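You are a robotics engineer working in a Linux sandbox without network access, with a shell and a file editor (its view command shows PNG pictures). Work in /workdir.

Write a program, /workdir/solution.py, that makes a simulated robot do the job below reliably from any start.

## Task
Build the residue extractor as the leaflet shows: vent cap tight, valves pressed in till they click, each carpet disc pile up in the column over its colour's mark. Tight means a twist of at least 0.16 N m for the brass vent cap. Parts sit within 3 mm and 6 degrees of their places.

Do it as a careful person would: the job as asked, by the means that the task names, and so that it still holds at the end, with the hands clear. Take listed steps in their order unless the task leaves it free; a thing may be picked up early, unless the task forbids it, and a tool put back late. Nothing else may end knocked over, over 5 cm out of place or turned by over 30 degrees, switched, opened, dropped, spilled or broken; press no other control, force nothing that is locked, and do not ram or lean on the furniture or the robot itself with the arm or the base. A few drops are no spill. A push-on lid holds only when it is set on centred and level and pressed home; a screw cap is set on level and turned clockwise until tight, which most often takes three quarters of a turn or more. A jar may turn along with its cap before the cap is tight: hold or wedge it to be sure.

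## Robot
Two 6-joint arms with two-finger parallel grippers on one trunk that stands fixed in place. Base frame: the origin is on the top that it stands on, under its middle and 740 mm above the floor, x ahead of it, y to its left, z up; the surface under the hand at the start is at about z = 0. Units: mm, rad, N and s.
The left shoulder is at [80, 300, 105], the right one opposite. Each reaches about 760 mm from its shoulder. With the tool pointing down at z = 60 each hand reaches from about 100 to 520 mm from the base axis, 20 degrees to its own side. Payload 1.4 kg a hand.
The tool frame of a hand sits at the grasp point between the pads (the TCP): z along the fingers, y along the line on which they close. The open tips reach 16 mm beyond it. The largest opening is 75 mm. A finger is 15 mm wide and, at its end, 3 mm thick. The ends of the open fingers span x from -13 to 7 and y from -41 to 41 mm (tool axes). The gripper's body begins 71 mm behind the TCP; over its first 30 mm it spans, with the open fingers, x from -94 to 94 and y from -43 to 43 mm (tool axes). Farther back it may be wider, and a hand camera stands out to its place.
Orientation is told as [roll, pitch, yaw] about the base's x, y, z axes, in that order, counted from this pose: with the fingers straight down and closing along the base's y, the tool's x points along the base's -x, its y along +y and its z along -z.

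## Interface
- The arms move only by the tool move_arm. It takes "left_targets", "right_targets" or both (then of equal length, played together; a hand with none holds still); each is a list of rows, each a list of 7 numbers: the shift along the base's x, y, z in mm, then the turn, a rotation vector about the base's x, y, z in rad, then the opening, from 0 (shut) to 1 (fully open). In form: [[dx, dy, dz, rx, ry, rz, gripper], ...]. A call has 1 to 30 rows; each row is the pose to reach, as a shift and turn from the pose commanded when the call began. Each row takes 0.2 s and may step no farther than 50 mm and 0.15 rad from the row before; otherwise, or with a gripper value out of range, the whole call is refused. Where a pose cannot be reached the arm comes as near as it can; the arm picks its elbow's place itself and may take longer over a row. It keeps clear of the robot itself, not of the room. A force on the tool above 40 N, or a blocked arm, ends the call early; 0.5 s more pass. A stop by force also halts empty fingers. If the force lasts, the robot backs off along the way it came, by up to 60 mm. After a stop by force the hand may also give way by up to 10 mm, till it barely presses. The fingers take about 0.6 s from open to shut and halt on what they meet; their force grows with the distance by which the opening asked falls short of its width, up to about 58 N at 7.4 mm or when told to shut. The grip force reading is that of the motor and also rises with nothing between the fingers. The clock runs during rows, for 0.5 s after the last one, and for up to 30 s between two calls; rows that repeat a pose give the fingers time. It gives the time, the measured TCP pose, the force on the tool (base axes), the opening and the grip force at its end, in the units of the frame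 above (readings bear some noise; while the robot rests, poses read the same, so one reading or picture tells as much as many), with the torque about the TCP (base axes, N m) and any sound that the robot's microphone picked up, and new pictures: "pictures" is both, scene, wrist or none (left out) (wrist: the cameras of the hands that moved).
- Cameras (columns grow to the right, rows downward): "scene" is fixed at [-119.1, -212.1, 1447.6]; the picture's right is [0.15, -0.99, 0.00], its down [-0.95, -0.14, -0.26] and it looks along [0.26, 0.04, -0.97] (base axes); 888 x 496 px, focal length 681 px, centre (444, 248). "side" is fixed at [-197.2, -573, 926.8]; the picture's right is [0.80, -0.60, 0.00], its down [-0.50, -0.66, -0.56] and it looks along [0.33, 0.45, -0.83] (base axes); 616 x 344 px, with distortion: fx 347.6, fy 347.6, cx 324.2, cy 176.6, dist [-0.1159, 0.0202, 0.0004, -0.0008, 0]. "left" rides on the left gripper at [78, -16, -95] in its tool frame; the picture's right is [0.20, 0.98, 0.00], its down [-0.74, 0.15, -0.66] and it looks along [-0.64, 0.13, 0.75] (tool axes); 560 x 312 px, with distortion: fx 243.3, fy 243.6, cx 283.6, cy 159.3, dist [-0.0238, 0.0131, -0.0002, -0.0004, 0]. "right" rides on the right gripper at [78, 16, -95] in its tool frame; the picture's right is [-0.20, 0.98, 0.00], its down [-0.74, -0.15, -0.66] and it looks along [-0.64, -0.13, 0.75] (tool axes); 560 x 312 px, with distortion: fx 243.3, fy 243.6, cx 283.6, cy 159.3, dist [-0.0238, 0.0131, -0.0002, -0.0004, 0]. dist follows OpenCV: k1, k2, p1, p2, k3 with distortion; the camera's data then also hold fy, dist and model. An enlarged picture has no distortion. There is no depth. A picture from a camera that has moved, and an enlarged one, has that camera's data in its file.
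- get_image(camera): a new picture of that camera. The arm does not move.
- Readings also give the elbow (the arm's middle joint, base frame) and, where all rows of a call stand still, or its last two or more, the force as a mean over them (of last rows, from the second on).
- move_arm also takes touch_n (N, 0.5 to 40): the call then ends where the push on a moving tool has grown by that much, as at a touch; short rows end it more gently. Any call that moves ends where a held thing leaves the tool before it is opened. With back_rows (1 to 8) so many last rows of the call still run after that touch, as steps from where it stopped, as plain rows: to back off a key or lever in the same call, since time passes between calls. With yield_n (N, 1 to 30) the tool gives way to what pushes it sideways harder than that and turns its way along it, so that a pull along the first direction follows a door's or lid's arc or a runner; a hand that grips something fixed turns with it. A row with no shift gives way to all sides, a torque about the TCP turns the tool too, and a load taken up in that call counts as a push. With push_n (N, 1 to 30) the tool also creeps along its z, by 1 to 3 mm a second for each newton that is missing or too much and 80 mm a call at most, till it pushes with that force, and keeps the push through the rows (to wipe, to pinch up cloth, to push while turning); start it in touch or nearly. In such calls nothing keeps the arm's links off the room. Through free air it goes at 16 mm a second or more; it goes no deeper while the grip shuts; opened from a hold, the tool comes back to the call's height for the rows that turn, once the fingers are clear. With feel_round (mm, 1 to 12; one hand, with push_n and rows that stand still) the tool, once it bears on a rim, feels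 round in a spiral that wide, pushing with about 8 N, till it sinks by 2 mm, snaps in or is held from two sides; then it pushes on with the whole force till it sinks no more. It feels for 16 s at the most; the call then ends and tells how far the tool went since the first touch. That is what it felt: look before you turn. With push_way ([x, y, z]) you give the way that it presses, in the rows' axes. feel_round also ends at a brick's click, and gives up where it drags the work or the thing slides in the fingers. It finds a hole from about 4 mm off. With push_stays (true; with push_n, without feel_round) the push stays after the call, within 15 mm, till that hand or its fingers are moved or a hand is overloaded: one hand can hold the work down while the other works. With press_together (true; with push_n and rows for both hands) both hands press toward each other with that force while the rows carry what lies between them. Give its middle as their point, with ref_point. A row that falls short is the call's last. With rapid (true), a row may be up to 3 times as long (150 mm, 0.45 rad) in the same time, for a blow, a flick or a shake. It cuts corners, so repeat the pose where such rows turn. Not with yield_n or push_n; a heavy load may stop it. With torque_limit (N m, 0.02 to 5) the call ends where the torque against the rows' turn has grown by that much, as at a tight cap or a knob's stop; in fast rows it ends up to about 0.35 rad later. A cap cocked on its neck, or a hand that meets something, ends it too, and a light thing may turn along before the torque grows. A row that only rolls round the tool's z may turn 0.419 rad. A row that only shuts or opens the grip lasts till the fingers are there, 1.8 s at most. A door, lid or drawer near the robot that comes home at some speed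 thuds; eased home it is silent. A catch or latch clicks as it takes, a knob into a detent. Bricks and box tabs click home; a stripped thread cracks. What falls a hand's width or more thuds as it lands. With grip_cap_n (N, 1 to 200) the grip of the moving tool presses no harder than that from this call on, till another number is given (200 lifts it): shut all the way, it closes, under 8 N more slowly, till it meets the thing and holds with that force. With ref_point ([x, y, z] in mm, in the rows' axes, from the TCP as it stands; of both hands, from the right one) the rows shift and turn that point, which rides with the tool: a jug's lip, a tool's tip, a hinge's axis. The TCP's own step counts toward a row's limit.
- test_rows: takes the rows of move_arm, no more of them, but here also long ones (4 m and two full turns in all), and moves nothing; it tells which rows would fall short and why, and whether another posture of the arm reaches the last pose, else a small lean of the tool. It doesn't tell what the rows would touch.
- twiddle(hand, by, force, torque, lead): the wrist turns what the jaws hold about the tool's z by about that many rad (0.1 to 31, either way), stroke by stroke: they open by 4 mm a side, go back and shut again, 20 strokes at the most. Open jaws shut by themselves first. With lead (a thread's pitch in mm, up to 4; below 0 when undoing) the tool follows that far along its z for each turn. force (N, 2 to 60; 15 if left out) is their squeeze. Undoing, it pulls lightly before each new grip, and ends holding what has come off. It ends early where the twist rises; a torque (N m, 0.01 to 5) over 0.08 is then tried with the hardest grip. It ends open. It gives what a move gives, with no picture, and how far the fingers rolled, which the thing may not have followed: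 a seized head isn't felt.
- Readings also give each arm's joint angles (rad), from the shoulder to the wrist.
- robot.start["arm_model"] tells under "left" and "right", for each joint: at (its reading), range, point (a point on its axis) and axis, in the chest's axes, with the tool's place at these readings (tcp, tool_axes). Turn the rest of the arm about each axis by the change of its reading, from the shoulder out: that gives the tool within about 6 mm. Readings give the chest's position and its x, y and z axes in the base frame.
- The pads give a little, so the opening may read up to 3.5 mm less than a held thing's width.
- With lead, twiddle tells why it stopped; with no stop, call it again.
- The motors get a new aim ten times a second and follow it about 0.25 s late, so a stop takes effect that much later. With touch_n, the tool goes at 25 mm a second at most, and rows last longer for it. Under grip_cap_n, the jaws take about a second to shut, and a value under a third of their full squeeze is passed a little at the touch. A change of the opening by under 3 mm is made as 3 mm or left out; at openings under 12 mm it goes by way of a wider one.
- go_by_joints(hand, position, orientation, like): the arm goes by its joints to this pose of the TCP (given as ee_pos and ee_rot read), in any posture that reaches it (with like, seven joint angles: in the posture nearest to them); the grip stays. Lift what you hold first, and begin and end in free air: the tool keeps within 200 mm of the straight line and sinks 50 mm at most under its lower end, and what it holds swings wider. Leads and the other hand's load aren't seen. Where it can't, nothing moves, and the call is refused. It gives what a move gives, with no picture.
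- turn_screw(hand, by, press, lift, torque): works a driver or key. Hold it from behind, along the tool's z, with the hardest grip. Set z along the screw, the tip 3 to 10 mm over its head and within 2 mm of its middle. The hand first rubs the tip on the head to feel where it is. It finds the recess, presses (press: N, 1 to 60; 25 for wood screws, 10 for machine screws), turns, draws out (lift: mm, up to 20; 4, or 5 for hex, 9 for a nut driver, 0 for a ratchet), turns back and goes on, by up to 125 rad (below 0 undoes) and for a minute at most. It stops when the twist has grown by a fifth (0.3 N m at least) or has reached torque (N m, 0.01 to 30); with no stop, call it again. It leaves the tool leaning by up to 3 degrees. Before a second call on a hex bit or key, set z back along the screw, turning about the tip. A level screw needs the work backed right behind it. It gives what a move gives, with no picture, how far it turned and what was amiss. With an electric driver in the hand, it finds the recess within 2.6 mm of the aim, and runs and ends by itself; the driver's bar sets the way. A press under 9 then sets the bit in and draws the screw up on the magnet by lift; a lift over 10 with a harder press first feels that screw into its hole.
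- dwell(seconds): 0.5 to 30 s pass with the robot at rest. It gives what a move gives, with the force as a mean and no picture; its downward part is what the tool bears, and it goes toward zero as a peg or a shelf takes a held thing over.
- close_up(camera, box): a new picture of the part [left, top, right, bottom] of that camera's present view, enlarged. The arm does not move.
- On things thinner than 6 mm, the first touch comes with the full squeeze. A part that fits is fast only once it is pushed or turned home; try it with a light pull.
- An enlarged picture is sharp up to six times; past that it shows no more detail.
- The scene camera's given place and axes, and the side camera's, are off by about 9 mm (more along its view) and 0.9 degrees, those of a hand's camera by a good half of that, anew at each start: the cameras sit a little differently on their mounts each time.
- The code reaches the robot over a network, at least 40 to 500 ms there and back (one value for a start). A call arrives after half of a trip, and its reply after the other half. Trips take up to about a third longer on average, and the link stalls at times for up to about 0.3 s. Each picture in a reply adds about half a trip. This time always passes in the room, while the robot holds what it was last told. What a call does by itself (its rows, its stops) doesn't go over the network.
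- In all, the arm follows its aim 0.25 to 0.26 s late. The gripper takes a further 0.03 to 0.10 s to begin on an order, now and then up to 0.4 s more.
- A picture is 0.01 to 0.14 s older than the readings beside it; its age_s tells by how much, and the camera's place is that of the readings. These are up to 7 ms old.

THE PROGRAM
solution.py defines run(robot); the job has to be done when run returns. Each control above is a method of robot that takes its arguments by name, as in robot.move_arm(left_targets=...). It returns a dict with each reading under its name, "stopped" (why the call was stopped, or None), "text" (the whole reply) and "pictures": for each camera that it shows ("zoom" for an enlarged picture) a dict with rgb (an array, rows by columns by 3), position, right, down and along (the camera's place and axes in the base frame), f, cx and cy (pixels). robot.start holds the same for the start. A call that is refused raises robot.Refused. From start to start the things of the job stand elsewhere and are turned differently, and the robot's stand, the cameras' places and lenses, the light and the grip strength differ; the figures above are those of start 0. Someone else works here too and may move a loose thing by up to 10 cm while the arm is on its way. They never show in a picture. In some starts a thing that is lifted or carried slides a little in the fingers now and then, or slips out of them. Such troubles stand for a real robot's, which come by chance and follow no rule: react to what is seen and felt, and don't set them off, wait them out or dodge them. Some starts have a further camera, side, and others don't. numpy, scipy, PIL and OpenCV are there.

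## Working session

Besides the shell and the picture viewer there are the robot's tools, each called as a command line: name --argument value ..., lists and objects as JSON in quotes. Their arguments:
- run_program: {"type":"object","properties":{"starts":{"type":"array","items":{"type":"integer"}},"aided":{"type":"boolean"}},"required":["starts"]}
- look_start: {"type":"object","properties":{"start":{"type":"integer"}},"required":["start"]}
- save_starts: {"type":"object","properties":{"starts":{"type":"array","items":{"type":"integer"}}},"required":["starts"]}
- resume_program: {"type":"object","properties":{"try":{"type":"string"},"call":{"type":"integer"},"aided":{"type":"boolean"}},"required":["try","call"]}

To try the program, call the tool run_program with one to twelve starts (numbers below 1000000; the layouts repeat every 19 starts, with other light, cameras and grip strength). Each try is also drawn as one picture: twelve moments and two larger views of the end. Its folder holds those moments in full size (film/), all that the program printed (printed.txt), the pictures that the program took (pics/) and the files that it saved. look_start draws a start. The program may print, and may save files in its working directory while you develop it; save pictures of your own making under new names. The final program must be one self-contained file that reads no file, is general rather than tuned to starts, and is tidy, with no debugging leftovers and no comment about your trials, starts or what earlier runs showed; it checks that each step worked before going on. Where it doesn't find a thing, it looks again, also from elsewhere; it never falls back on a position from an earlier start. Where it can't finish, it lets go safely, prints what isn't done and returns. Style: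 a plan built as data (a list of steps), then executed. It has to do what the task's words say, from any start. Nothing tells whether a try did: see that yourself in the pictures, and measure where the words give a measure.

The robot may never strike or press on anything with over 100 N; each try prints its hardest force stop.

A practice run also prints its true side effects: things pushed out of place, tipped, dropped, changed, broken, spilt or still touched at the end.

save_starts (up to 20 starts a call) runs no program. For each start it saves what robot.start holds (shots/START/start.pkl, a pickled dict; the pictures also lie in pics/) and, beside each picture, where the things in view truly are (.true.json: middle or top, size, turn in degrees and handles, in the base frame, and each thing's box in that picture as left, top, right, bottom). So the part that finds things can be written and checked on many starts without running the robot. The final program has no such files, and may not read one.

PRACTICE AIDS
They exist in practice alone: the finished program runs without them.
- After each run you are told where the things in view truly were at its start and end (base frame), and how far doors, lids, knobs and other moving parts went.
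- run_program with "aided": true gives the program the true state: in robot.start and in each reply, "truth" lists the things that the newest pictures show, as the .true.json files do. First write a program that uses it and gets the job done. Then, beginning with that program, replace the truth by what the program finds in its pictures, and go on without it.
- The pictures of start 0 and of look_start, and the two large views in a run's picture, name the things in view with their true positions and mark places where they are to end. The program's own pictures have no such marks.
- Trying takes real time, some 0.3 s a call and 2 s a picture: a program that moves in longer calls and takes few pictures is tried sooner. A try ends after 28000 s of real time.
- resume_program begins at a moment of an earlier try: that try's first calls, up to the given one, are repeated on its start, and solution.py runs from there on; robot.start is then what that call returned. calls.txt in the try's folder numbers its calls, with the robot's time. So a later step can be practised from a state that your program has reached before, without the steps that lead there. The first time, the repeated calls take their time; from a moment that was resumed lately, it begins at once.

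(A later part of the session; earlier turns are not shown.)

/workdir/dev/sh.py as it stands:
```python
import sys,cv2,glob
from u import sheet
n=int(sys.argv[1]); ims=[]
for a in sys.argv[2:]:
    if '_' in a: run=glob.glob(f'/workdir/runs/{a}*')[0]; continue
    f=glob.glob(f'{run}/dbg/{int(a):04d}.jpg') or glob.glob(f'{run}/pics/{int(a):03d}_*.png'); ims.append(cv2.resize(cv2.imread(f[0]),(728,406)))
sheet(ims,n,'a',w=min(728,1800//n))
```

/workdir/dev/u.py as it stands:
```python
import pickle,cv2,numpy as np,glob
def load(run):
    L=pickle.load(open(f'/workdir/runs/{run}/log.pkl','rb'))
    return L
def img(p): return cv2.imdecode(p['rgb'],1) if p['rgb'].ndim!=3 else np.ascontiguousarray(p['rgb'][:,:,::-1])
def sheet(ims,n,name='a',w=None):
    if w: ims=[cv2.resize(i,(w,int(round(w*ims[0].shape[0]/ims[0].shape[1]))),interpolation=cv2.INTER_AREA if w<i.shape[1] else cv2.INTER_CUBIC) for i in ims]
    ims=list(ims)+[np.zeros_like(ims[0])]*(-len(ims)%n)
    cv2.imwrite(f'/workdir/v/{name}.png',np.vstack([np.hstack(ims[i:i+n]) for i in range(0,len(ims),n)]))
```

```bash
cd /workdir/dev; sed -n '/^\[71[0-9] /,/^\[735 /p' ../runs/023_start224/out.txt | cut -c1-170; python sh.py 3 023_start224 713 714 715 724 725 727 728 901 902
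```

```text
[710 1160s]     pinch 18.00 of 19 F 16.20
[711 1161s]   insert left <Seat> <Stance>
[713 1174s]   face right <(7, 3)> <function> [[-1.14  0.15  2.14 -0.56 -0.07 -0.02] [-1.14  0.19  2.18 -0.61 -0.08 -0.02]] -> True
[713 1174s]   watchers left <Seat> <Stance> -> [left right]
[715 1174s]       fit right lid m 0.55/0.57 n 376 sur 4 0.8px [ 0.2 -0.4  1.2  0.7 -0.  -0.3]
[715 1174s]       NOFIT right rack m 0.14/0.17 n 245 sur 2 0.8px [-1.2  0.5 -0.7  0.1  0.2 -0. ]
[715 1174s]       fit right base m 0.52/0.52 n 164 sur 2 0.9px [-0.3  0.8 -0.   0.2  0.1 -0.1]
[715 1174s]       fit right leaflet m 0.64/0.71 n 228 sur 5 0.5px [ 0.5  0.7 -1.6  0.1  0.2 -0.2]
[715 1174s]       NOFIT right foot m 0.59/0.69 n 20 sur 3 0.5px [ 1.6  1.1  2.3  0.1  0.  -0.1]
[717 1174s]       fit left lid m 0.67/0.62 n 160 sur 2 5.1px [ 0.   0.9 -1.   0.5 -0.1  0.1]
[717 1174s]       fit left valve m 0.60/0.60 n 101 sur 0 2.6px [-0.1  0.3  0.4  1.1  0.5 -0. ]
[717 1174s]       fit right base m 0.41/0.00 n 26 sur 2 2.5px [-0.3  0.1 -0.3  0.1  0.  -0.1]
[717 1174s]       fit right lid m 0.50/0.54 n 302 sur 3 2.4px [ 0.4 -0.3 -0.6  0.2  0.1  0. ]
[717 1174s]       fit right valve m 0.69/0.70 n 117 sur 4 2.9px [-0.4  0.5 -1.1 -0.3 -0.1 -0. ]
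[717 1174s]     placing valve aside 4.16 lean 0.70 depth -17.07 seen [lid valve base]
[717 1174s]   line_up left [left right] <Seat>
[720 1181s]     steer [  3.6   2.2 -14.1] [ 0.1 -0.7 -0. ] -> [-0.3 -0.2  0.2] in 3
[722 1181s]       fit left lid m 0.57/0.67 WIDE n 190 sur 1 7.0px [ 0.3 -1.5  1.4  0.1  1.4  1. ]
[722 1181s]       fit left valve m 0.60/0.59 n 131 sur 2 3.9px [ 0.2 -0.3  0.4  0.1  0.1  0. ]
[722 1181s]       fit right base m 0.50/0.00 n 30 sur 0 3.8px [-0.1  0.  -0.1  0.   0.  -0. ]
[722 1181s]       fit right lid m 0.39/0.50 WIDE n 384 sur 0 3.6px [-0.   0.4 -0.3 -0.7 -1.2 -0.7]
[722 1181s]       fit right valve m 0.63/0.63 n 179 sur 2 4.4px [ 0.6 -0.4  0.2 -0.7  0.4  0. ]
[722 1181s]     placing valve aside 1.17 lean 0.64 depth -1.64 seen [lid valve base]
[723 1183s]     steer [ 0.2 -1.   1.4] [-0.1 -0.7 -0. ] -> [-0.3  0.  -0.9] in 1
[725 1183s]       fit left lid m 0.59/0.62 n 163 sur 1 7.0px [-0.2 -0.1  0.1  0.  -0.2  0.2]
[725 1183s]       fit left valve m 0.61/0.61 n 138 sur 0 3.8px [ 0.1 -0.1  0.1  0.1 -0.  -0. ]
[725 1183s]       fit right base m 0.52/0.54 n 32 sur 0 3.8px [-0.1  0.1 -0.2  0.1  0.  -0.1]
[725 1183s]       fit right lid m 0.50/0.49 n 402 sur 1 3.6px [-0.   0.1 -0.2 -0.  -0.  -0. ]
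[725 1183s]       fit right valve m 0.61/0.63 n 175 sur 0 4.3px [-0.  -0.  -0.1 -0.2  0.2  0. ]
[725 1183s]     placing valve aside 0.39 lean 1.09 depth -3.79 seen [lid valve base]
[728 1186s]       fit left lid m 0.56/0.70 WIDE n 183 sur 1 7.4px [ 0.2 -1.4 -0.2 -0.1  1.3  0.6]
[728 1186s]       fit left valve m 0.57/0.59 n 168 sur 1 4.2px [ 0.3 -0.3  0.3  0.2  0.  -0. ]
[728 1186s]       fit right base m 0.36/0.62 WIDE n 39 sur 3 4.1px [ 3.3 -0.   5.3  0.3 -0.7 -0.2]
[728 1186s]       NOFIT right lid m 0.36/0.40 n 341 sur 19 3.8px [-2.2  4.  -5.3  0.1 -0.4  0.5]
[728 1186s]       fit right valve m 0.61/0.61 n 181 sur 2 4.7px [-0.4 -0.7 -2.  -1.1  0.1  0. ]
[728 1186s]     placing valve aside 8.00 lean 0.50 depth 2.30 seen [lid valve base]
[728 1186s]   enter left [left right] <Seat> -> False
[729 1188s]   line_up left [left right] <Seat>
[732 1192s]     steer [ 7.5 -1.   4.8] [-0.3 -0.2 -0. ] -> [ 0.3  0.3 -0.3] in 3
[734 1192s]       fit left lid m 0.67/0.70 n 179 sur 5 6.9px [-6.1 -0.3  0.3 -0.1  0.   0.3]
[734 1192s]       fit left valve m 0.61/0.62 n 131 sur 1 3.9px [ 0.2 -0.2  0.1  0.8  0.4 -0. ]
[734 1192s]       fit right lid m 0.32/0.45 WIDE n 353 sur 1 3.6px [-1.   2.5 -2.7 -0.4 -0.8  0.5]
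[734 1192s]       fit right valve m 0.63/0.64 n 179 sur 6 4.3px [-0.7 -1.1  0.1 -1.9 -1.1 -0.1]
[734 1192s]     placing valve aside 6.09 lean 2.13 depth -4.39 seen [lid valve]
[739 1199s]     steer [-5.9  1.6 -1.4] [ 1.8 -0.5 -0. ] -> [-0.2  0.1  0.8] in 5
[741 1199s]       fit left lid m 0.60/0.63 n 175 sur 3 7.0px [-0.3 -0.4  2.2 -0.4 -0.2 -0.1]
[741 1199s]       fit left valve m 0.61/0.64 n 123 sur 3 3.9px [ 0.1  0.   0.   1.   0.4 -0. ]
[741 1199s]       fit right lid m 0.42/0.47 n 348 sur 1 3.7px [ 0.1  0.4 -0.   0.   0.1  0. ]
[741 1199s]       fit right valve m 0.55/0.66 WIDE n 191 sur 1 4.4px [-2.4 -1.8  1.8 -0.3  0.7  0. ]
[741 1199s]     placing valve aside 0.42 lean 1.68 depth -0.35 seen [lid valve]
[746 1207s]     steer [-0.1 -0.3  2.6] [-0.2 -1.8 -0. ] -> [-0.2  0.2 -0.9] in 5
[748 1207s]       fit left lid m 0.58/0.63 n 183 sur 3 7.0px [-0.8 -1.4  2.4 -0.3 -0.1 -0.2]
[748 1207s]       fit left valve m 0.62/0.64 n 125 sur 3 3.8px [ 0.4 -0.  -0.7  1.   0.1 -0. ]
[748 1207s]       fit right lid m 0.44/0.47 n 372 sur 2 3.6px [-0.4 -0.7  0.  -0.1 -0.  -0.2]
[748 1207s]       fit right valve m 0.61/0.65 n 177 sur 6 4.3px [-0.6  0.2  0.5 -0.6  0.3  0. ]
[748 1207s]     placing valve aside 2.05 lean 1.19 depth -0.50 seen [lid valve]
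[751 1212s]     steer [-1.1 -1.7  2.5] [-0.4 -1.3 -0. ] -> [-0.  -0.1  0.2] in 3
[753 1212s]       fit left lid m 0.61/0.69 WIDE n 176 sur 1 7.0px [ 0.1 -0.2  1.   0.9  1.4  0.7]
[753 1212s]       fit left valve m 0.59/0.61 n 134 sur 2 3.9px [ 0.1 -0.  -0.1  0.5 -0.2 -0. ]
[753 1212s]       fit right lid m 0.31/0.48 WIDE n 378 sur 1 3.6px [-0.9 -0.4 -0.5 -1.  -1.1 -0.8]
[753 1212s]       fit right valve m 0.63/0.63 n 184 sur 0 4.4px [ 0.  -0.3  0.6 -0.2  0.1 -0. ]
[753 1212s]     placing valve aside 0.40 lean 1.07 depth -2.31 seen [lid valve]
[756 1216s]       fit left lid m 0.59/0.66 WIDE n 193 sur 0 7.3px [ 0.3 -0.7  0.9  0.1  1.   0.7]
[756 1216s]       fit left valve m 0.60/0.60 n 168 sur 1 4.2px [ 0.3 -0.2  0.1  0.6  0.1 -0. ]
[756 1216s]       fit right lid m 0.43/0.46 n 318 sur 5 3.8px [-0.4 -0.2 -0.2 -0.3 -0.7 -0.2]
[756 1216s]       fit right valve m 0.61/0.62 n 181 sur 4 4.6px [ 0.9 -0.6  0.6 -0.6 -0.   0.1]
[756 1216s]     placing valve aside 0.50 lean 0.52 depth 1.83 seen [lid valve]
[756 1216s]   enter left [left right] <Seat> -> True
[760 1223s]     pushed [ 0.4   0.02 -0.81] 
[761 1224s]   ! move_arm None [heard: thud]
[764 1226s]       fit left lid m 0.59/0.65 n 443 sur 13 6.2px [ 0.1  0.5 -1.6 -0.5 -0.1  0.2]
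[764 1226s]       NOFIT left valve m 0.07/0.18 n 139 sur 2 3.4px [ 0.2  0.4  3.8 -0.5  0.7  0. ]
[764 1226s]       fit right lid m 0.48/0.51 n 323 sur 3 3.1px [-0.1  0.3 -0.   0.  -0.1 -0.1]
[764 1226s]       NOFIT right valve m 0.15/0.16 n 182 sur 3 3.8px [ 1.  -1.1 -1.  -0.3 -1.5  0. ]
[764 1226s]     placing valve aside 0.00 lean 0.00 depth 3.00 seen [lid]
[764 1226s]   visit [ 292.47 -170.65  132.58] [[-175.5  -149.97   87.37] [-81.64 100.92 -47.85] [-175.2  -149.     90.94]]
[767 1242s]   face right <(5, 3)> <function> -> True
[767 1242s]   inspect right
[768 1242s]       fit right lid m 0.65/0.66 n 276 sur 1 0.9px [ 0.2  0.4  1.6  0.1 -0.2 -0. ]
[768 1242s]       fit right base m 0.48/0.57 WIDE n 246 sur 1 0.8px [-3.1 -1.3 -0.5 -0.1  0.4 -0.7]
[768 1242s]       fit right leaflet m 0.71/0.70 n 227 sur 1 0.6px [-0.5 -0.8  1.1 -0.2 -0.1  0. ]
[768 1242s]       fit right foot m 0.93/0.97 n 40 sur 1 0.8px [ 0.3  0.8 -0.4  0.1 -0.  -0.1]
[769 1242s]       fit right base m 0.37/0.65 WIDE n 100 sur 2 3.4px [ 0.6 -0.2  3.1  0.7  2.5  0.5]
[769 1242s]       fit right lid m 0.58/0.62 n 241 sur 8 4.1px [ 0.7  1.7 -1.4 -0.3 -0.3  0.3]
[769 1242s]       NOFIT right valve m 0.08/0.17 n 241 sur 11 4.3px [-2.   1.8 -8.6  0.4  0.3 -0. ]
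[769 1242s]     placing valve aside 0.00 lean 0.00 depth 3.00 seen [lid base]
[769 1242s]   visit [ 292.63 -171.57  131.98] [[-175.5  -149.97   87.37] [-81.64 100.92 -47.85] [-175.2  -149.     90.94]]
[770 1245s]   face right <(5, 3)> <function> -> True
[770 1245s]   inspect right
[771 1245s]       fit right lid m 0.64/0.65 n 276 sur 0 0.9px [ 0.   0.2  0.3 -0.  -0.1  0. ]
[771 1245s]       fit right base m 0.53/0.51 n 229 sur 2 0.8px [-0.7 -0.3 -0.7 -0.1  0.1 -0.1]
[771 1245s]       fit right leaflet m 0.71/0.70 n 232 sur 3 0.6px [-0.7  0.2 -0.2 -0.2 -0.   0.2]
[771 1245s]       fit right foot m 0.88/0.96 WIDE n 42 sur 1 0.8px [ 1.2 -1.6 -2.8 -0.6 -0.5 -0.1]
[772 1245s]       fit right base m 0.56/0.59 n 51 sur 2 3.5px [-1.8  1.1 -0.9  0.2  0.2  0.1]
[772 1245s]       fit right lid m 0.62/0.67 n 244 sur 9 4.1px [ 0.8 -0.2  1.3 -0.1 -0.3 -0.1]
[772 1245s]       NOFIT right valve m 0.11/0.19 n 242 sur 14 4.3px [ -1.6   1.8 -13.2  -1.4   1.8   0. ]
[772 1245s]     placing valve aside 0.00 lean 0.00 depth 3.00 seen [lid base]
[772 1245s]   forget valve@[292,-171,132]
[772 1245s]   verify [left right] <Seat> valve@[292,-171,132] [1 14] -> False
[772 1245s]   TROUBLE the valve does not sit right
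[772 1245s] ===== set valve 1 on its port cpu 113.63
[772 1245s]   recover
[772 1245s]   back_off left
[772 1245s]   back_off right
[772 1245s]   complete
[772 1245s]   visit [ 380. -200.   15.] []
[773 1249s]   face right <(5, 3)> <function> -> True
[773 1249s]   inspect right
[774 1249s]       fit right strip m 0.67/0.69 n 116 sur 2 1.0px [-1.5  0.5 -0.4  0.1  0.3  0.1]
[774 1249s]       fit right leaflet m 0.84/0.86 n 235 sur 2 0.9px [-1.3  1.2 -0.2 -0.   0.1  0.2]
[774 1249s]   sweep right <(3156,)>
[775 1249s]       fit right strip m 0.68/0.69 n 116 sur 0 1.0px [-0.1  0.2 -0.1  0.   0.   0. ]
[775 1249s]       fit right leaflet m 0.83/0.85 n 236 sur 1 0.9px [-0.4  0.1  0.1 -0.   0.   0.1]
[776 1249s]     sightings valve0.46@[476,-117] valve0.45@[500,-305] valve0.42@[467,-123] valve0.39@[496,-303] valve0.38@[495,-302]
[777 1249s]   visit [ 475.61 -116.75    9.45] []
[778 1254s]   face right <(5, 3)> <function> -> True
[778 1254s]   inspect right
[779 1254s]       fit right leaflet m 0.83/0.86 n 282 sur 8 1.0px [ 0.9 -3.5 -2.8 -0.2  0.5 -0.3]
[779 1254s]   examine right [ 475.61 -116.75    9.45]
[780 1254s]     sightings valve0.48@[477,-114]
[780 1254s]   sweep right <(3156,)>
[781 1254s]       fit right leaflet m 0.86/0.92 n 282 sur 3 1.0px [ 0.6 -0.4 -0.2 -0.1  0.2  0. ]
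[783 1254s]   visit [ 476.73 -113.95    9.58] [[-123.8    -2.45  235.96]]
[784 1259s]   face right <(5, 3)> <function> -> True
[784 1259s]   inspect right
[785 1259s]       fit right lid m 0.61/0.65 n 373 sur 7 1.7px [-0.4  0.3  1.8 -0.1 -0.5 -0.1]
[785 1259s]       NOFIT right rack m 0.12/0.14 n 143 sur 11 1.3px [ 3.2  0.3 -1.1  0.1 -0.4  0.1]
[785 1259s]       fit right leaflet m 0.81/0.89 WIDE n 358 sur 1 1.3px [-2.7 -2.8 -2.3  0.3 -0.   0.5]
[785 1259s]       fit right strip m 0.70/0.70 n 48 sur 1 0.6px [ 0.9 -1.6  0.9 -0.1  0.   0.2]
[785 1259s]   confirm right valve@[477,-114,10]
[786 1259s]       fit right valve m 0.74/0.82 WIDE n 222 sur 1 5.3px [-0.  -1.7 -2.9 -0.5  0.7 -1.9]
[786 1259s]   sweep right <(3156,)>
[787 1259s]       fit right lid m 0.59/0.65 n 377 sur 8 1.7px [ 0.   0.2  1.5 -0.3 -0.5 -0.1]
[787 1259s]       NOFIT right rack m 0.11/0.13 n 264 sur 16 1.3px [ 3.6  0.9 -1.9  0.2 -0.3  0.2]
[787 1259s]       fit right leaflet m 0.88/0.84 n 358 sur 3 1.2px [ 0.5  0.4  1.   0.3 -0.2  0. ]
[787 1259s]       fit right strip m 0.70/0.71 n 48 sur 0 0.6px [ 0.5 -0.4  0.2 -0.1 -0.   0.1]
[788 1259s]     sightings valve0.37@[502,-303]
[788 1259s]   visit [ 499.77 -305.16    9.52] []
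[789 1263s]   face right <(5, 3)> <function> -> True
[789 1263s]   inspect right
[790 1263s]       fit right strip m 0.66/0.68 n 121 sur 3 0.9px [-2.4  0.9  0.3  0.1  0.4 -0. ]
[790 1263s]   examine right [ 499.77 -305.16    9.52]
[791 1263s]     sightings valve0.47@[501,-305] valve0.35@[491,-299]
[791 1263s]   visit [ 501.17 -305.01    9.54] [[-59.72 102.86 224.97]]
[792 1267s]   face right <(5, 3)> <function> -> True
[792 1267s]   inspect right
[793 1267s]   PICK right valve@[501,-305,10] final lean 48 h 23 cost 0.19 0.29
[794 1272s]   recheck right valve@[501,-305,10]
[795 1272s]   confirm right valve@[501,-305,10] 0.48
[796 1272s]       fit right valve m 0.53/0.56 n 254 sur 4 5.4px [-0.1 -0.3 -2.5 -0.4 -0.3 -0.6]
[798 1275s]       fit right valve m 0.46/0.47 n 186 sur 4 6.3px [-0.8  0.2 -1.7  0.4  0.9  0.6]
[800 1277s]     steer [-0.5  0.2 -4.2] [0.2 1.1 0.5] -> [0.6 0.1 0.1] in 2
[801 1280s]     pinch 18.10 of 19 F 16.30
[802 1282s]   insert right <Seat> <Stance>
[805 1300s]   face left <(7, 3)> <function> [[ 1.15 -0.09  2.12  1.27  0.82 -1.4 ] [ 1.16 -0.09  2.17  1.19  0.82 -1.4 ]] -> True
[805 1300s]   watchers right <Seat> <Stance> -> [right left]
[806 1300s]       fit right lid m 0.70/0.73 n 148 sur 8 1.3px [ 0.6  2.4  3.6  0.4 -0.3  0.4]
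[806 1300s]       fit right plate m 0.55/0.59 n 144 sur 8 0.9px [-3.5  0.8 -1.4 -0.1  0.3  0.3]
[806 1300s]       fit right strip m 0.70/0.72 n 121 sur 2 1.0px [-0.1 -0.4  0.4  0.   0.1  0.2]
[807 1300s]       fit left lid m 0.56/0.57 n 371 sur 4 0.9px [ 2.8  1.4 -0.4 -0.1 -0.2  0.3]
[807 1300s]       fit left foot m 0.62/0.64 n 41 sur 1 0.5px [-0.8 -0.2  1.1 -0.1  0.  -0.1]
[807 1300s]       fit left strip m 0.54/0.56 n 79 sur 1 0.4px [ 0.4  0.3 -0.7  0.1  0.1  0.1]
[807 1300s]       fit left leaflet m 0.86/0.87 n 326 sur 1 1.1px [-0.2  0.1 -0.4  0.1  0.   0.1]
[809 1300s]       fit right base m 0.63/0.73 WIDE n 83 sur 1 2.0px [-1.3  2.  -2.8 -1.1 -0.4  0.2]
[809 1300s]       fit right lid m 0.70/0.77 WIDE n 179 sur 1 2.6px [ 1.5 -1.9  2.2  0.8  0.7  0.1]
[809 1300s]       fit right valve m 0.53/0.57 n 107 sur 1 3.5px [ 0.9 -0.4 -1.5  0.3  1.5 -0. ]
[809 1300s]       fit left base m 0.63/0.67 n 50 sur 2 3.0px [ 0.1 -0.5 -0.1  0.   0.1 -0.5]
[809 1300s]       fit left lid m 0.53/0.57 n 298 sur 8 3.5px [ 0.3 -0.9 -2.5 -1.1 -0.4  0. ]
[809 1300s]       fit left valve m 0.62/0.64 n 105 sur 5 2.9px [-0.6  0.   1.9 -0.2 -1.   0. ]
[809 1300s]     placing valve aside 4.00 lean 1.31 depth -8.32 seen [lid valve base]
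[809 1300s]   line_up right [right left] <Seat>
[813 1307s]     steer [ 1.5  3.2 -5.4] [ 2. -1. -0.] -> [0.3 0.2 0.2] in 4
[815 1307s]       fit right base m 0.58/0.66 WIDE n 41 sur 0 2.9px [0.7 0.1 2.5 0.2 0.3 0.1]
[815 1307s]       fit right lid m 0.70/0.74 n 163 sur 4 3.7px [-0.9  1.  -0.5 -0.3  0.1  0.2]
[815 1307s]       fit right valve m 0.53/0.55 n 168 sur 2 4.9px [ 0.   0.2 -0.2  0.7  0.6 -0. ]
[815 1307s]       fit left base m 0.48/0.59 WIDE n 32 sur 1 4.3px [ 2.6 -0.1 -0.1 -0.  -1.6 -1.3]
[815 1307s]       fit left lid m 0.56/0.55 n 311 sur 2 5.0px [-0.9 -2.  -1.3 -0.  -0.   0.7]
[815 1307s]       fit left valve m 0.58/0.61 n 153 sur 6 4.1px [ 0.   0.4  1.3 -0.1 -0.9 -0. ]
[815 1307s]     placing valve aside 0.92 lean 1.36 depth -1.81 seen [lid valve base]
[817 1311s]     steer [0.4 0.4 1.2] [-0.5 -0.4  0. ] -> [ 0.  -0.3 -0.3] in 2
[819 1311s]       fit right base m 0.66/0.67 n 29 sur 2 2.9px [-0.2  0.1  0.4 -0.1  0.1  0.4]
[819 1311s]       fit right lid m 0.71/0.73 n 169 sur 3 3.7px [-0.1  1.4  0.7  0.1 -0.1 -0.1]
[819 1311s]       fit right valve m 0.49/0.53 n 168 sur 1 4.9px [ 0.   0.  -0.1  0.4  0.4  0. ]
[819 1311s]       fit left base m 0.53/0.60 n 39 sur 0 4.3px [ 0.   0.1 -0.   0.   0.   0.1]
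< truncated lines 185-223 >
...sur 1 0.5px [-0.9 -0.8 -2.1 -0.2  0.1  0. ]
[841 1341s]       fit right base m 0.49/0.46 n 99 sur 4 2.7px [ 0.9  0.2 -1.  -0.  -0.1 -0.2]
[841 1341s]       fit right lid m 0.64/0.68 n 330 sur 7 3.0px [ 0.4  0.3  0.4  0.4  0.2 -0.4]
[841 1341s]       NOFIT right valve m 0.07/0.20 n 173 sur 8 3.7px [-2.1  0.  -7.2  1.  -2.1 -0.1]
[841 1341s]     placing valve aside 0.00 lean 0.00 depth 3.00 seen [lid base]
[841 1341s]   visit [ 295.02 -170.4   134.59] [[ 45.57 291.34 107.49] [-31.63   6.31 130.75] [ 44.97 290.2  112.11]]
[842 1343s]   face right <(5, 3)> <function> -> True
[842 1343s]   inspect right
[843 1343s]       fit right lid m 0.64/0.66 n 344 sur 4 0.8px [ 0.3  0.   1.5  0.3 -0.1 -0.3]
[843 1343s]       fit right base m 0.66/0.63 n 159 sur 0 0.7px [-0.1 -0.1 -0.2 -0.1  0.  -0.1]
[843 1343s]       fit right plate m 0.49/0.50 n 78 sur 0 0.5px [-0.4  0.4  0.3  0.  -0.   0. ]
[844 1343s]       fit right base m 0.52/0.53 n 108 sur 1 2.7px [ 0.3 -0.1 -0.4  0.  -0.  -0.1]
[844 1343s]       fit right lid m 0.68/0.67 n 327 sur 3 3.0px [ 0.1 -0.2  0.3  0.1  0.  -0.2]
[844 1343s]       NOFIT right valve m 0.08/0.19 n 172 sur 4 3.7px [-1.  -0.5 -5.3  3.  -1.4 -0. ]
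[844 1343s]     placing valve aside 0.00 lean 0.00 depth 3.00 seen [lid base]
[844 1343s]   forget valve@[295,-171,135]
[844 1343s]   verify [right left] <Seat> valve@[295,-171,135] [1 14] -> False
[844 1343s]   TROUBLE the valve does not sit right
[844 1343s] ===== set valve 1 on its port cpu 119.96
[844 1343s]   recover
[844 1343s]   back_off left
[844 1343s]   back_off right
[844 1343s]   complete
[844 1343s]   visit [ 380. -200.   15.] []
[845 1348s]   face right <(5, 3)> <function> -> True
[845 1348s]   inspect right
[846 1348s]       fit right lid m 0.59/0.65 n 104 sur 2 1.1px [-0.7 -1.1 -0.1 -0.1  0.2 -0.1]
[846 1348s]       fit right base m 0.65/0.67 n 132 sur 0 1.0px [ 0.   0.  -0.1  0.  -0.  -0. ]
[846 1348s]       fit right leaflet m 0.80/0.82 n 249 sur 3 0.9px [ 0.6 -1.2  1.9 -0.1 -0.2 -0.1]
[846 1348s]   sweep right <(3156,)>
[847 1348s]       fit right lid m 0.59/0.65 n 104 sur 1 1.1px [-0.3 -0.3  0.1  0.   0.   0. ]
[847 1348s]       fit right base m 0.63/0.66 n 128 sur 0 1.0px [-0.   0.2 -0.1  0.  -0.  -0. ]
[847 1348s]       fit right leaflet m 0.80/0.82 n 250 sur 1 0.9px [ 0.  -0.2  0.3 -0.1 -0.1  0. ]
[848 1348s]     sightings valve0.34@[459,-136]
[849 1348s]     sightings valve0.48@[186,-147]
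[850 1348s]   visit [ 185.61 -146.9     9.59] [[ 134.99 -157.69  235.36]]
[851 1354s]   face right <(5, 3)> <function> -> True
[851 1354s]   inspect right
[852 1354s]       fit right lid m 0.63/0.62 n 226 sur 8 1.2px [ 0.3  2.4  3.4  0.8 -0.3 -0. ]
[852 1354s]       NOFIT right rack m 0.13/0.13 n 219 sur 4 1.0px [-1.8  0.3 -1.   0.1  0.3 -0. ]
[852 1354s]       fit right base m 0.45/0.48 n 146 sur 0 1.0px [ 0.1 -0.2  0.  -0.  -0.1  0.1]
[852 1354s]       fit right foot m 0.98/0.99 n 58 sur 0 1.5px [ 0.5 -0.2 -0.1 -0.  -0.   0. ]
[852 1354s]   confirm right valve@[185,-147,10]
[853 1354s]       fit right valve m 0.70/0.70 n 259 sur 2 5.3px [ 0.5 -0.1  0.5  0.   0.1  2.2]
[863 1354s]   PICK left valve@[186,-147,10] final lean 88 h 23 cost 0.15 0.13
[867 1378s]   recheck left valve@[186,-147,10]
[868 1378s]       fit left strip m 0.72/0.72 n 143 sur 1 0.9px [ 2.1  0.1  1.5 -0.2  0.   0.2]
[868 1378s]       fit left foot m 0.73/0.74 n 49 sur 2 0.8px [-0.8  0.3  0.8  0.1  0.   0.1]
[868 1378s]   confirm left valve@[186,-147,10] 0.48
[869 1378s]       fit left valve m 0.68/0.70 n 237 sur 4 4.7px [ 0.3  1.2  0.9  0.1 -0.5 -0.5]
[871 1381s]       fit left valve m 0.60/0.62 n 255 sur 6 5.2px [-1.  -0.9  2.1 -0.2 -0.1  0.7]
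[873 1383s]     steer [-0.6 -4.3  1.4] [-0.9 -0.4  0.2] -> [-0.2  0.2  0.4] in 2
[874 1386s]     pinch 18.30 of 19 F 16.10
[875 1388s]   insert left <Seat> <Stance>
[877 1400s]   face right <(7, 3)> <function> [[-1.14  0.22  2.25 -0.85 -0.09 -0.02] [-1.14  0.25  2.28 -0.92 -0.09 -0.02]] -> True
[877 1400s]   watchers left <Seat> <Stance> -> [left right]
[878 1400s]       fit left lid m 0.46/0.49 n 169 sur 5 3.4px [-2.2 -1.  -0.7  0.1 -0.4 -0.4]
[879 1400s]       fit right lid m 0.53/0.56 n 338 sur 6 0.8px [ 0.3 -0.5  1.5  0.6 -0.1 -0.4]
[879 1400s]       NOFIT right rack m 0.15/0.17 n 253 sur 1 0.8px [-0.8 -0.3 -1.3 -0.   0.2 -0.1]
[879 1400s]       fit right leaflet m 0.55/0.66 WIDE n 230 sur 2 0.5px [ 3.4  3.7 -2.2 -0.5 -0.4 -1.7]
[879 1400s]       fit right foot m 0.70/0.71 n 28 sur 3 0.5px [ 3.6  2.2  3.7  0.3  0.  -0.4]
[881 1400s]       fit left base m 0.51/0.58 n 95 sur 5 6.2px [-0.3  0.5 -0.8  0.5  0.1  0. ]
[881 1400s]       fit left lid m 0.56/0.58 n 218 sur 3 5.3px [ 0.  -0.2  0.  -0.  -0.3  0. ]
[881 1400s]       fit left valve m 0.65/0.65 n 90 sur 0 2.7px [ 0.3 -0.3  0.2  0.   0.2  0. ]
[881 1400s]       fit right base m 0.45/0.00 n 26 sur 3 2.7px [-1.  -0.2 -1.   0.1  0.1 -0.1]
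[881 1400s]       fit right lid m 0.48/0.52 n 266 sur 4 2.5px [ 0.4  0.2  0.2  0.3 -0.2 -0.1]
[881 1400s]       fit right valve m 0.69/0.70 n 127 sur 3 3.0px [-0.9  1.2 -1.  -0.4 -0.4 -0. ]
[881 1400s]     placing valve aside 3.41 lean 1.34 depth -10.16 seen [lid valve base]
[881 1400s]   line_up left [left right] <Seat>
[885 1408s]     steer [-2.8 -2.  -7.2] [-0.8 -1.4  0. ] -> [-0.  -0.2  0.2] in 4
[887 1408s]       fit left base m 0.37/0.61 WIDE n 145 sur 2 9.1px [-3.  -0.5  5.7  0.4 -0.1  0.3]
[887 1408s]       fit left lid m 0.32/0.61 WIDE n 241 sur 4 7.3px [ 4.8  0.2 -4.5 -1.3  1.2  2.6]
[887 1408s]       fit left valve m 0.58/0.63 n 157 sur 3 4.0px [ 0.3 -0.5  0.4  0.2  0.3  0. ]
[887 1408s]       NOFIT right lid m 0.16/0.36 n 256 sur 15 3.6px [ 3.   2.1  2.7  0.5 -0.3 -0.7]
[887 1408s]       fit right valve m 0.65/0.67 n 199 sur 5 4.4px [ 1.8  0.2  4.  -1.3 -0.1  0.2]
[887 1408s]     placing valve aside 2.67 lean 1.28 depth -1.91 seen [lid valve base]
[890 1414s]     steer [ 2.6 -0.   1.1] [-1.5  0.3  0. ] -> [-0.   0.   0.8] in 3
[892 1414s]       fit left base m 0.31/0.60 WIDE n 141 sur 2 9.2px [-2.9 -0.3  4.7 -0.9 -0.1 -0.6]
[892 1414s]       fit left lid m 0.29/0.57 WIDE n 211 sur 4 7.4px [-3.4  5.2 -6.7 -0.1 -1.3  1.8]
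[892 1414s]       fit left valve m 0.63/0.66 n 150 sur 2 4.1px [ 0.2 -0.3  0.2  0.2  0.1  0. ]
[892 1414s]       NOFIT right lid m 0.04/0.42 n 319 sur 30 3.7px [ 6.7 -1.8  2.3  0.9 -1.3 -0.4]
[892 1414s]       fit right valve m 0.70/0.72 n 194 sur 2 4.4px [-1.  -0.3 -0.4 -0.7 -0.  -0.1]
[892 1414s]     placing valve aside 8.55 lean 1.37 depth -5.06 seen [lid valve base]
[896 1421s]     steer [-7.6  4.  -2.3] [-1.4 -1.   0. ] -> [-0.2  0.   0.7] in 4
[898 1421s]       fit left base m 0.63/0.61 n 110 sur 1 9.2px [-0.5 -0.6  1.  -0.2 -0.  -0.2]
[898 1421s]       fit left lid m 0.47/0.57 WIDE n 226 sur 1 7.4px [-0.9 -0.5 -2.5  0.1  0.4 -1.2]
[898 1421s]       fit left valve m 0.64/0.67 n 161 sur 2 4.1px [ 0.2 -0.3  0.2  0.3  0.1 -0. ]
[898 1421s]       NOFIT right base m -0.02/0.09 n 78 sur 12 3.9px [ 3.9  1.2  1.3  0.3 -0.2 -0.1]
[898 1421s]       NOFIT right lid m 0.04/0.36 n 324 sur 5 3.6px [-1.7  0.3 -3.4  0.2  0.3  0.1]
[898 1421s]       fit right valve m 0.66/0.66 n 200 sur 3 4.3px [-2.1 -0.8 -0.2 -0.2  0.2 -0.3]
[898 1421s]     placing valve aside 2.45 lean 0.47 depth -3.93 seen [lid valve base]
[900 1424s]     steer [-2.3 -1.  -0.9] [-0.4 -0.6  0. ] -> [ 0.3  0.2 -0.1] in 2
[902 1424s]       fit left base m 0.60/0.53 n 73 sur 0 9.1px [-0.2 -0.1  0.2  0.  -0.   0.1]
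[902 1424s]       fit left lid m 0.58/0.58 n 236 sur 1 7.5px [-0.  -0.1 -0.1 -0.  -0.2  0. ]
[902 1424s]       fit left valve m 0.59/0.63 n 156 sur 1 4.0px [ 0.1 -0.2  0.1  0.3  0.   0. ]
[902 1424s]       NOFIT right base m 0.08/0.13 n 70 sur 11 3.9px [ 3.7  0.9  1.3  0.1 -0.1  0.5]
[902 1424s]       NOFIT right lid m 0.01/0.36 n 325 sur 14 3.6px [-1.6 -0.4 -1.1 -0.6  0.6  0.4]
[902 1424s]       fit right valve m 0.65/0.66 n 203 sur 2 4.3px [-0.3 -0.3  0.5 -0.3 -0.  -0. ]
[902 1424s]     placing valve aside 0.19 lean 0.58 depth -3.09 seen [lid valve base]
[905 1427s]       fit left base m 0.61/0.58 n 98 sur 0 9.2px [ 0.   0.1 -0.2  0.   0.  -0. ]
[905 1427s]       fit left lid m 0.57/0.67 WIDE n 143 sur 3 7.6px [-0.   2.2 -1.6 -1.3  2.1  2.4]
[905 1427s]       fit left valve m 0.62/0.63 n 161 sur 1 4.0px [ 0.3 -0.4  0.3  0.4  0.1 -0. ]
[905 1427s]       NOFIT right base m 0.06/0.14 n 47 sur 0 3.9px [ 0.4  0.1  0.1 -0.   0.   0.1]
[905 1427s]       NOFIT right lid m 0.06/0.34 n 286 sur 5 3.6px [-1.2  0.8 -3.1  0.6  0.2 -0.4]
[905 1427s]       fit right valve m 0.65/0.66 n 194 sur 3 4.4px [ 0.8  1.6 -0.8 -0.6  0.   0.2]
[905 1427s]     placing valve aside 5.00 lean 2.20 depth -3.37 seen [lid valve base]
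[905 1427s]   enter left [left right] <Seat> -> False
[906 1430s]   line_up left [left right] <Seat>
[910 1435s]     steer [ 3.3  3.  -8.8] [-1.6  1.6 -0.1] -> [ 0.2  0.1 -0.8] in 4
[912 1435s]       fit left base m 0.58/0.61 n 143 sur 4 9.1px [-0.4 -1.1  1.4 -0.3 -0.  -0.5]
[912 1435s]       fit left lid m 0.60/0.63 n 141 sur 3 7.4px [-0.6  0.2 -1.5  0.1  0.2  0.2]
[912 1435s]       fit left valve m 0.68/0.69 n 115 sur 0 4.0px [ 0.3 -0.3  0.1  0.4  0.2 -0. ]
[912 1435s]       NOFIT right base m 0.04/0.13 n 59 sur 1 3.9px [ 1.   0.3  0.6  0.1 -0.1 -0.1]
[912 1435s]       NOFIT right lid m 0.05/0.35 n 311 sur 3 3.6px [-0.7 -0.2 -0.7 -0.3  0.1  0.2]
[912 1435s]       fit right valve m 0.69/0.70 n 199 sur 2 4.3px [ 0.   0.6  0.2 -0.7 -0.2  0.1]
[912 1435s]     placing valve aside 0.56 lean 0.61 depth -4.14 seen [lid valve base]
[913 1438s]     steer [-0.6 -0.4 -1.1] [-0.5  0.4 -0. ] -> [ 0.1  0.  -0.6] in 1
[915 1438s]       fit left base m 0.63/0.63 n 93 sur 0 9.1px [-0.  -0.   0.1 -0.  -0.   0. ]
[915 1438s]       fit left lid m 0.62/0.63 n 142 sur 0 7.5px [-0.2 -0.  -0.3 -0.   0.1  0. ]
[915 1438s]       fit left valve m 0.66/0.68 n 113 sur 1 4.0px [ 0.1 -0.1  0.1  0.3  0.1 -0. ]
[915 1438s]       NOFIT right base m 0.02/0.13 n 49 sur 0 3.9px [ 0.2  0.1  0.1  0.1 -0.  -0.1]
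[915 1438s]       NOFIT right lid m 0.04/0.33 n 308 sur 4 3.6px [-0.8  0.1 -0.6 -0.1  0.1  0.1]
[915 1438s]       fit right valve m 0.71/0.72 n 199 sur 1 4.3px [ 0.1  0.3 -0.1 -0.4 -0.1  0.1]
[915 1438s]     placing valve aside 0.10 lean 0.13 depth -3.71 seen [lid valve base]
[918 1440s]       fit left base m 0.57/0.60 n 81 sur 0 9.3px [ 0.2  0.7 -0.9  0.2  0.   0.1]
[918 1440s]       fit left lid m 0.60/0.63 n 135 sur 1 7.8px [-0.2 -1.1 -0.  -0.  -0.2 -0. ]
[918 1440s]       fit left valve m 0.70/0.71 n 158 sur 0 4.1px [ 0.2 -0.2  0.1  0.5  0.2 -0. ]
[918 1440s]       NOFIT right base m 0.03/0.14 n 49 sur 1 4.0px [ 0.8  0.4  0.6  0.1 -0.1 -0.1]
[918 1440s]       NOFIT right lid m 0.06/0.31 n 292 sur 1 3.7px [-0.4  0.2 -0.3  0.   0.1  0. ]
[918 1440s]       fit right valve m 0.72/0.73 n 201 sur 1 4.4px [ 0.1 -0.  -0.4 -0.5 -0.3  0.1]
[918 1440s]     placing valve aside 1.61 lean 0.75 depth -4.03 seen [lid valve base]
[918 1440s]   enter left [left right] <Seat> -> False
[919 1443s]   line_up left [left right] <Seat>
[920 1444s]     steer [-0.3  0.5 -5.7] [ 0.2 -0.1 -0. ] -> [-0.3 -0.1 -0.4] in 1
[922 1444s]       fit left base m 0.61/0.60 n 85 sur 0 9.1px [-0.  0.  0.  0. -0.  0.]
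[922 1444s]       fit left lid m 0.62/0.64 n 143 sur 1 7.5px [-0.1  0.1 -0.2  0.   0.1  0.1]
[922 1444s]       fit left valve m 0.69/0.69 n 112 sur 0 4.0px [ 0.   0.1  0.1  0.4  0.2 -0. ]
[922 1444s]       NOFIT right base m 0.04/0.13 n 65 sur 2 3.9px [ 0.9  0.4  0.7  0.2 -0.1 -0.2]
[922 1444s]       NOFIT right lid m 0.07/0.31 n 306 sur 0 3.6px [-0.1  0.1  0.   0.   0.  -0. ]
[922 1444s]       fit right valve m 0.72/0.72 n 202 sur 1 4.3px [ 0.2  0.   0.2 -0.6 -0.3  0. ]
[922 1444s]     placing valve aside 0.26 lean 0.34 depth -3.82 seen [lid valve base]
[925 1447s]       fit left base m 0.59/0.59 n 80 sur 0 9.3px [ 0.2  0.5 -0.7  0.1  0.   0.1]
[925 1447s]       fit left lid m 0.65/0.64 n 131 sur 1 7.9px [-0.2 -1.1 -0.1  0.  -0.1 -0.1]
[925 1447s]       fit left valve m 0.70/0.70 n 155 sur 0 4.1px [ 0.   0.1 -0.   0.6  0.3 -0. ]
[925 1447s]       NOFIT right base m 0.02/0.13 n 43 sur 0 4.0px [ 0.3  0.1  0.2  0.1 -0.  -0.1]
[925 1447s]       NOFIT right lid m 0.06/0.30 n 286 sur 1 3.7px [-0.4  0.1 -0.3 -0.1  0.   0.1]
[925 1447s]       fit right valve m 0.73/0.74 n 201 sur 2 4.4px [ 0.2 -0.2 -0.3 -0.4 -0.3  0. ]
[925 1447s]     placing valve aside 2.11 lean 0.30 depth -4.02 seen [lid valve base]
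[925 1447s]   enter left [left right] <Seat> -> False
[926 1450s]   line_up left [left right] <Seat>
[927 1451s]     steer [-0.8  0.6 -3.9] [-0.4 -0.3  0. ] -> [ 0.1  0.3 -0.2] in 1
[929 1451s]       fit left base m 0.59/0.61 n 88 sur 0 9.2px [-0.  -0.2  0.2 -0.1  0.  -0.1]
[929 1451s]       fit left lid m 0.55/0.61 n 144 sur 3 7.5px [-0.5 -0.1 -0.6  0.   0.3  0.1]
[929 1451s]       fit left valve m 0.67/0.67 n 158 sur 0 4.0px [ 0.   0.1  0.1  0.4  0.1 -0. ]
[929 1451s]       NOFIT right base m 0.06/0.14 n 98 sur 9 3.9px [ 2.4  0.6  1.5  0.3 -0.1 -0.3]
[929 1451s]       NOFIT right lid m 0.06/0.31 n 304 sur 1 3.6px [-0.2  0.2 -0.2  0.   0.1 -0. ]
[929 1451s]       fit right valve m 0.71/0.72 n 200 sur 1 4.3px [-0.1  0.2  0.2 -0.6 -0.3  0. ]
[929 1451s]     placing valve aside 0.11 lean 0.88 depth -3.78 seen [lid valve base]
[932 1454s]       fit left base m 0.63/0.64 n 76 sur 0 9.3px [ 0.1  0.4 -0.6  0.1  0.   0.1]
[932 1454s]       fit left lid m 0.65/0.63 n 134 sur 1 7.8px [ 0.2 -0.6  0.1 -0.  -0.1 -0.1]
[932 1454s]       fit left valve m 0.69/0.69 n 154 sur 0 4.0px [ 0.  -0.  -0.1  0.6  0.3 -0. ]
[932 1454s]       NOFIT right base m 0.03/0.14 n 46 sur 0 3.9px [ 0.3  0.1  0.2  0.1 -0.  -0.1]
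[932 1454s]       NOFIT right lid m 0.06/0.33 n 289 sur 1 3.7px [-0.4  0.  -0.2 -0.1  0.   0.1]
[932 1454s]       fit right valve m 0.71/0.72 n 201 sur 2 4.4px [ 0.2 -0.4 -0.1 -0.5 -0.3  0. ]
[932 1454s]     placing valve aside 2.28 lean 0.30 depth -3.91 seen [lid valve base]
[932 1454s]   enter left [left right] <Seat> -> False
[933 1456s]   TROUBLE the valve would not go in
[933 1456s]   recover
[934 1457s]   back_off left
[935 1460s]   back_off right
[935 1460s]   set_aside left
[958 1465s]   set_down left <Stance>
[960 1478s]       fit left plate m 0.61/0.67 n 108 sur 11 1.0px [ 0.1 -5.2  1.3 -0.6 -0.1 -0.6]
[960 1478s]       fit left strip m 0.57/0.61 n 92 sur 4 0.5px [-0.4  0.8 -4.1  0.3  0.1 -0. ]
[960 1478s]       fit left foot m 0.72/0.72 n 36 sur 0 0.7px [-0.4 -0.1  0.4  0.   0.1 -0. ]
[960 1478s]       fit left foot m 0.92/0.96 n 88 sur 1 2.8px [ 0.1  0.3 -0.2  0.1 -0.1 -0.2]
[961 1478s]       fit left valve m 0.66/0.66 n 176 sur 0 5.2px [-0.2  0.3  0.6  0.3  0.4 -0.2]
[964 1484s]   confirm left valve@[80,141,10] 0.48
[965 1484s]       fit left valve m 0.72/0.75 n 251 sur 4 4.8px [-1.7  3.2  0.8  0.7  0.7 -0.1]
[966 1490s] cpu 130.24 wall 2637.16Traceback (most recent call last):
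  File "/workdir/dev/sh.py", line 6, in <module>
    f=glob.glob(f'{run}/dbg/{int(a):04d}.jpg') or glob.glob(f'{run}/pics/{int(a):03d}_*.png'); ims.append(cv2.resize(cv2.imread(f[0]),(728,406)))
                                                                                                                                ~^^^
IndexError: list index out of range
```

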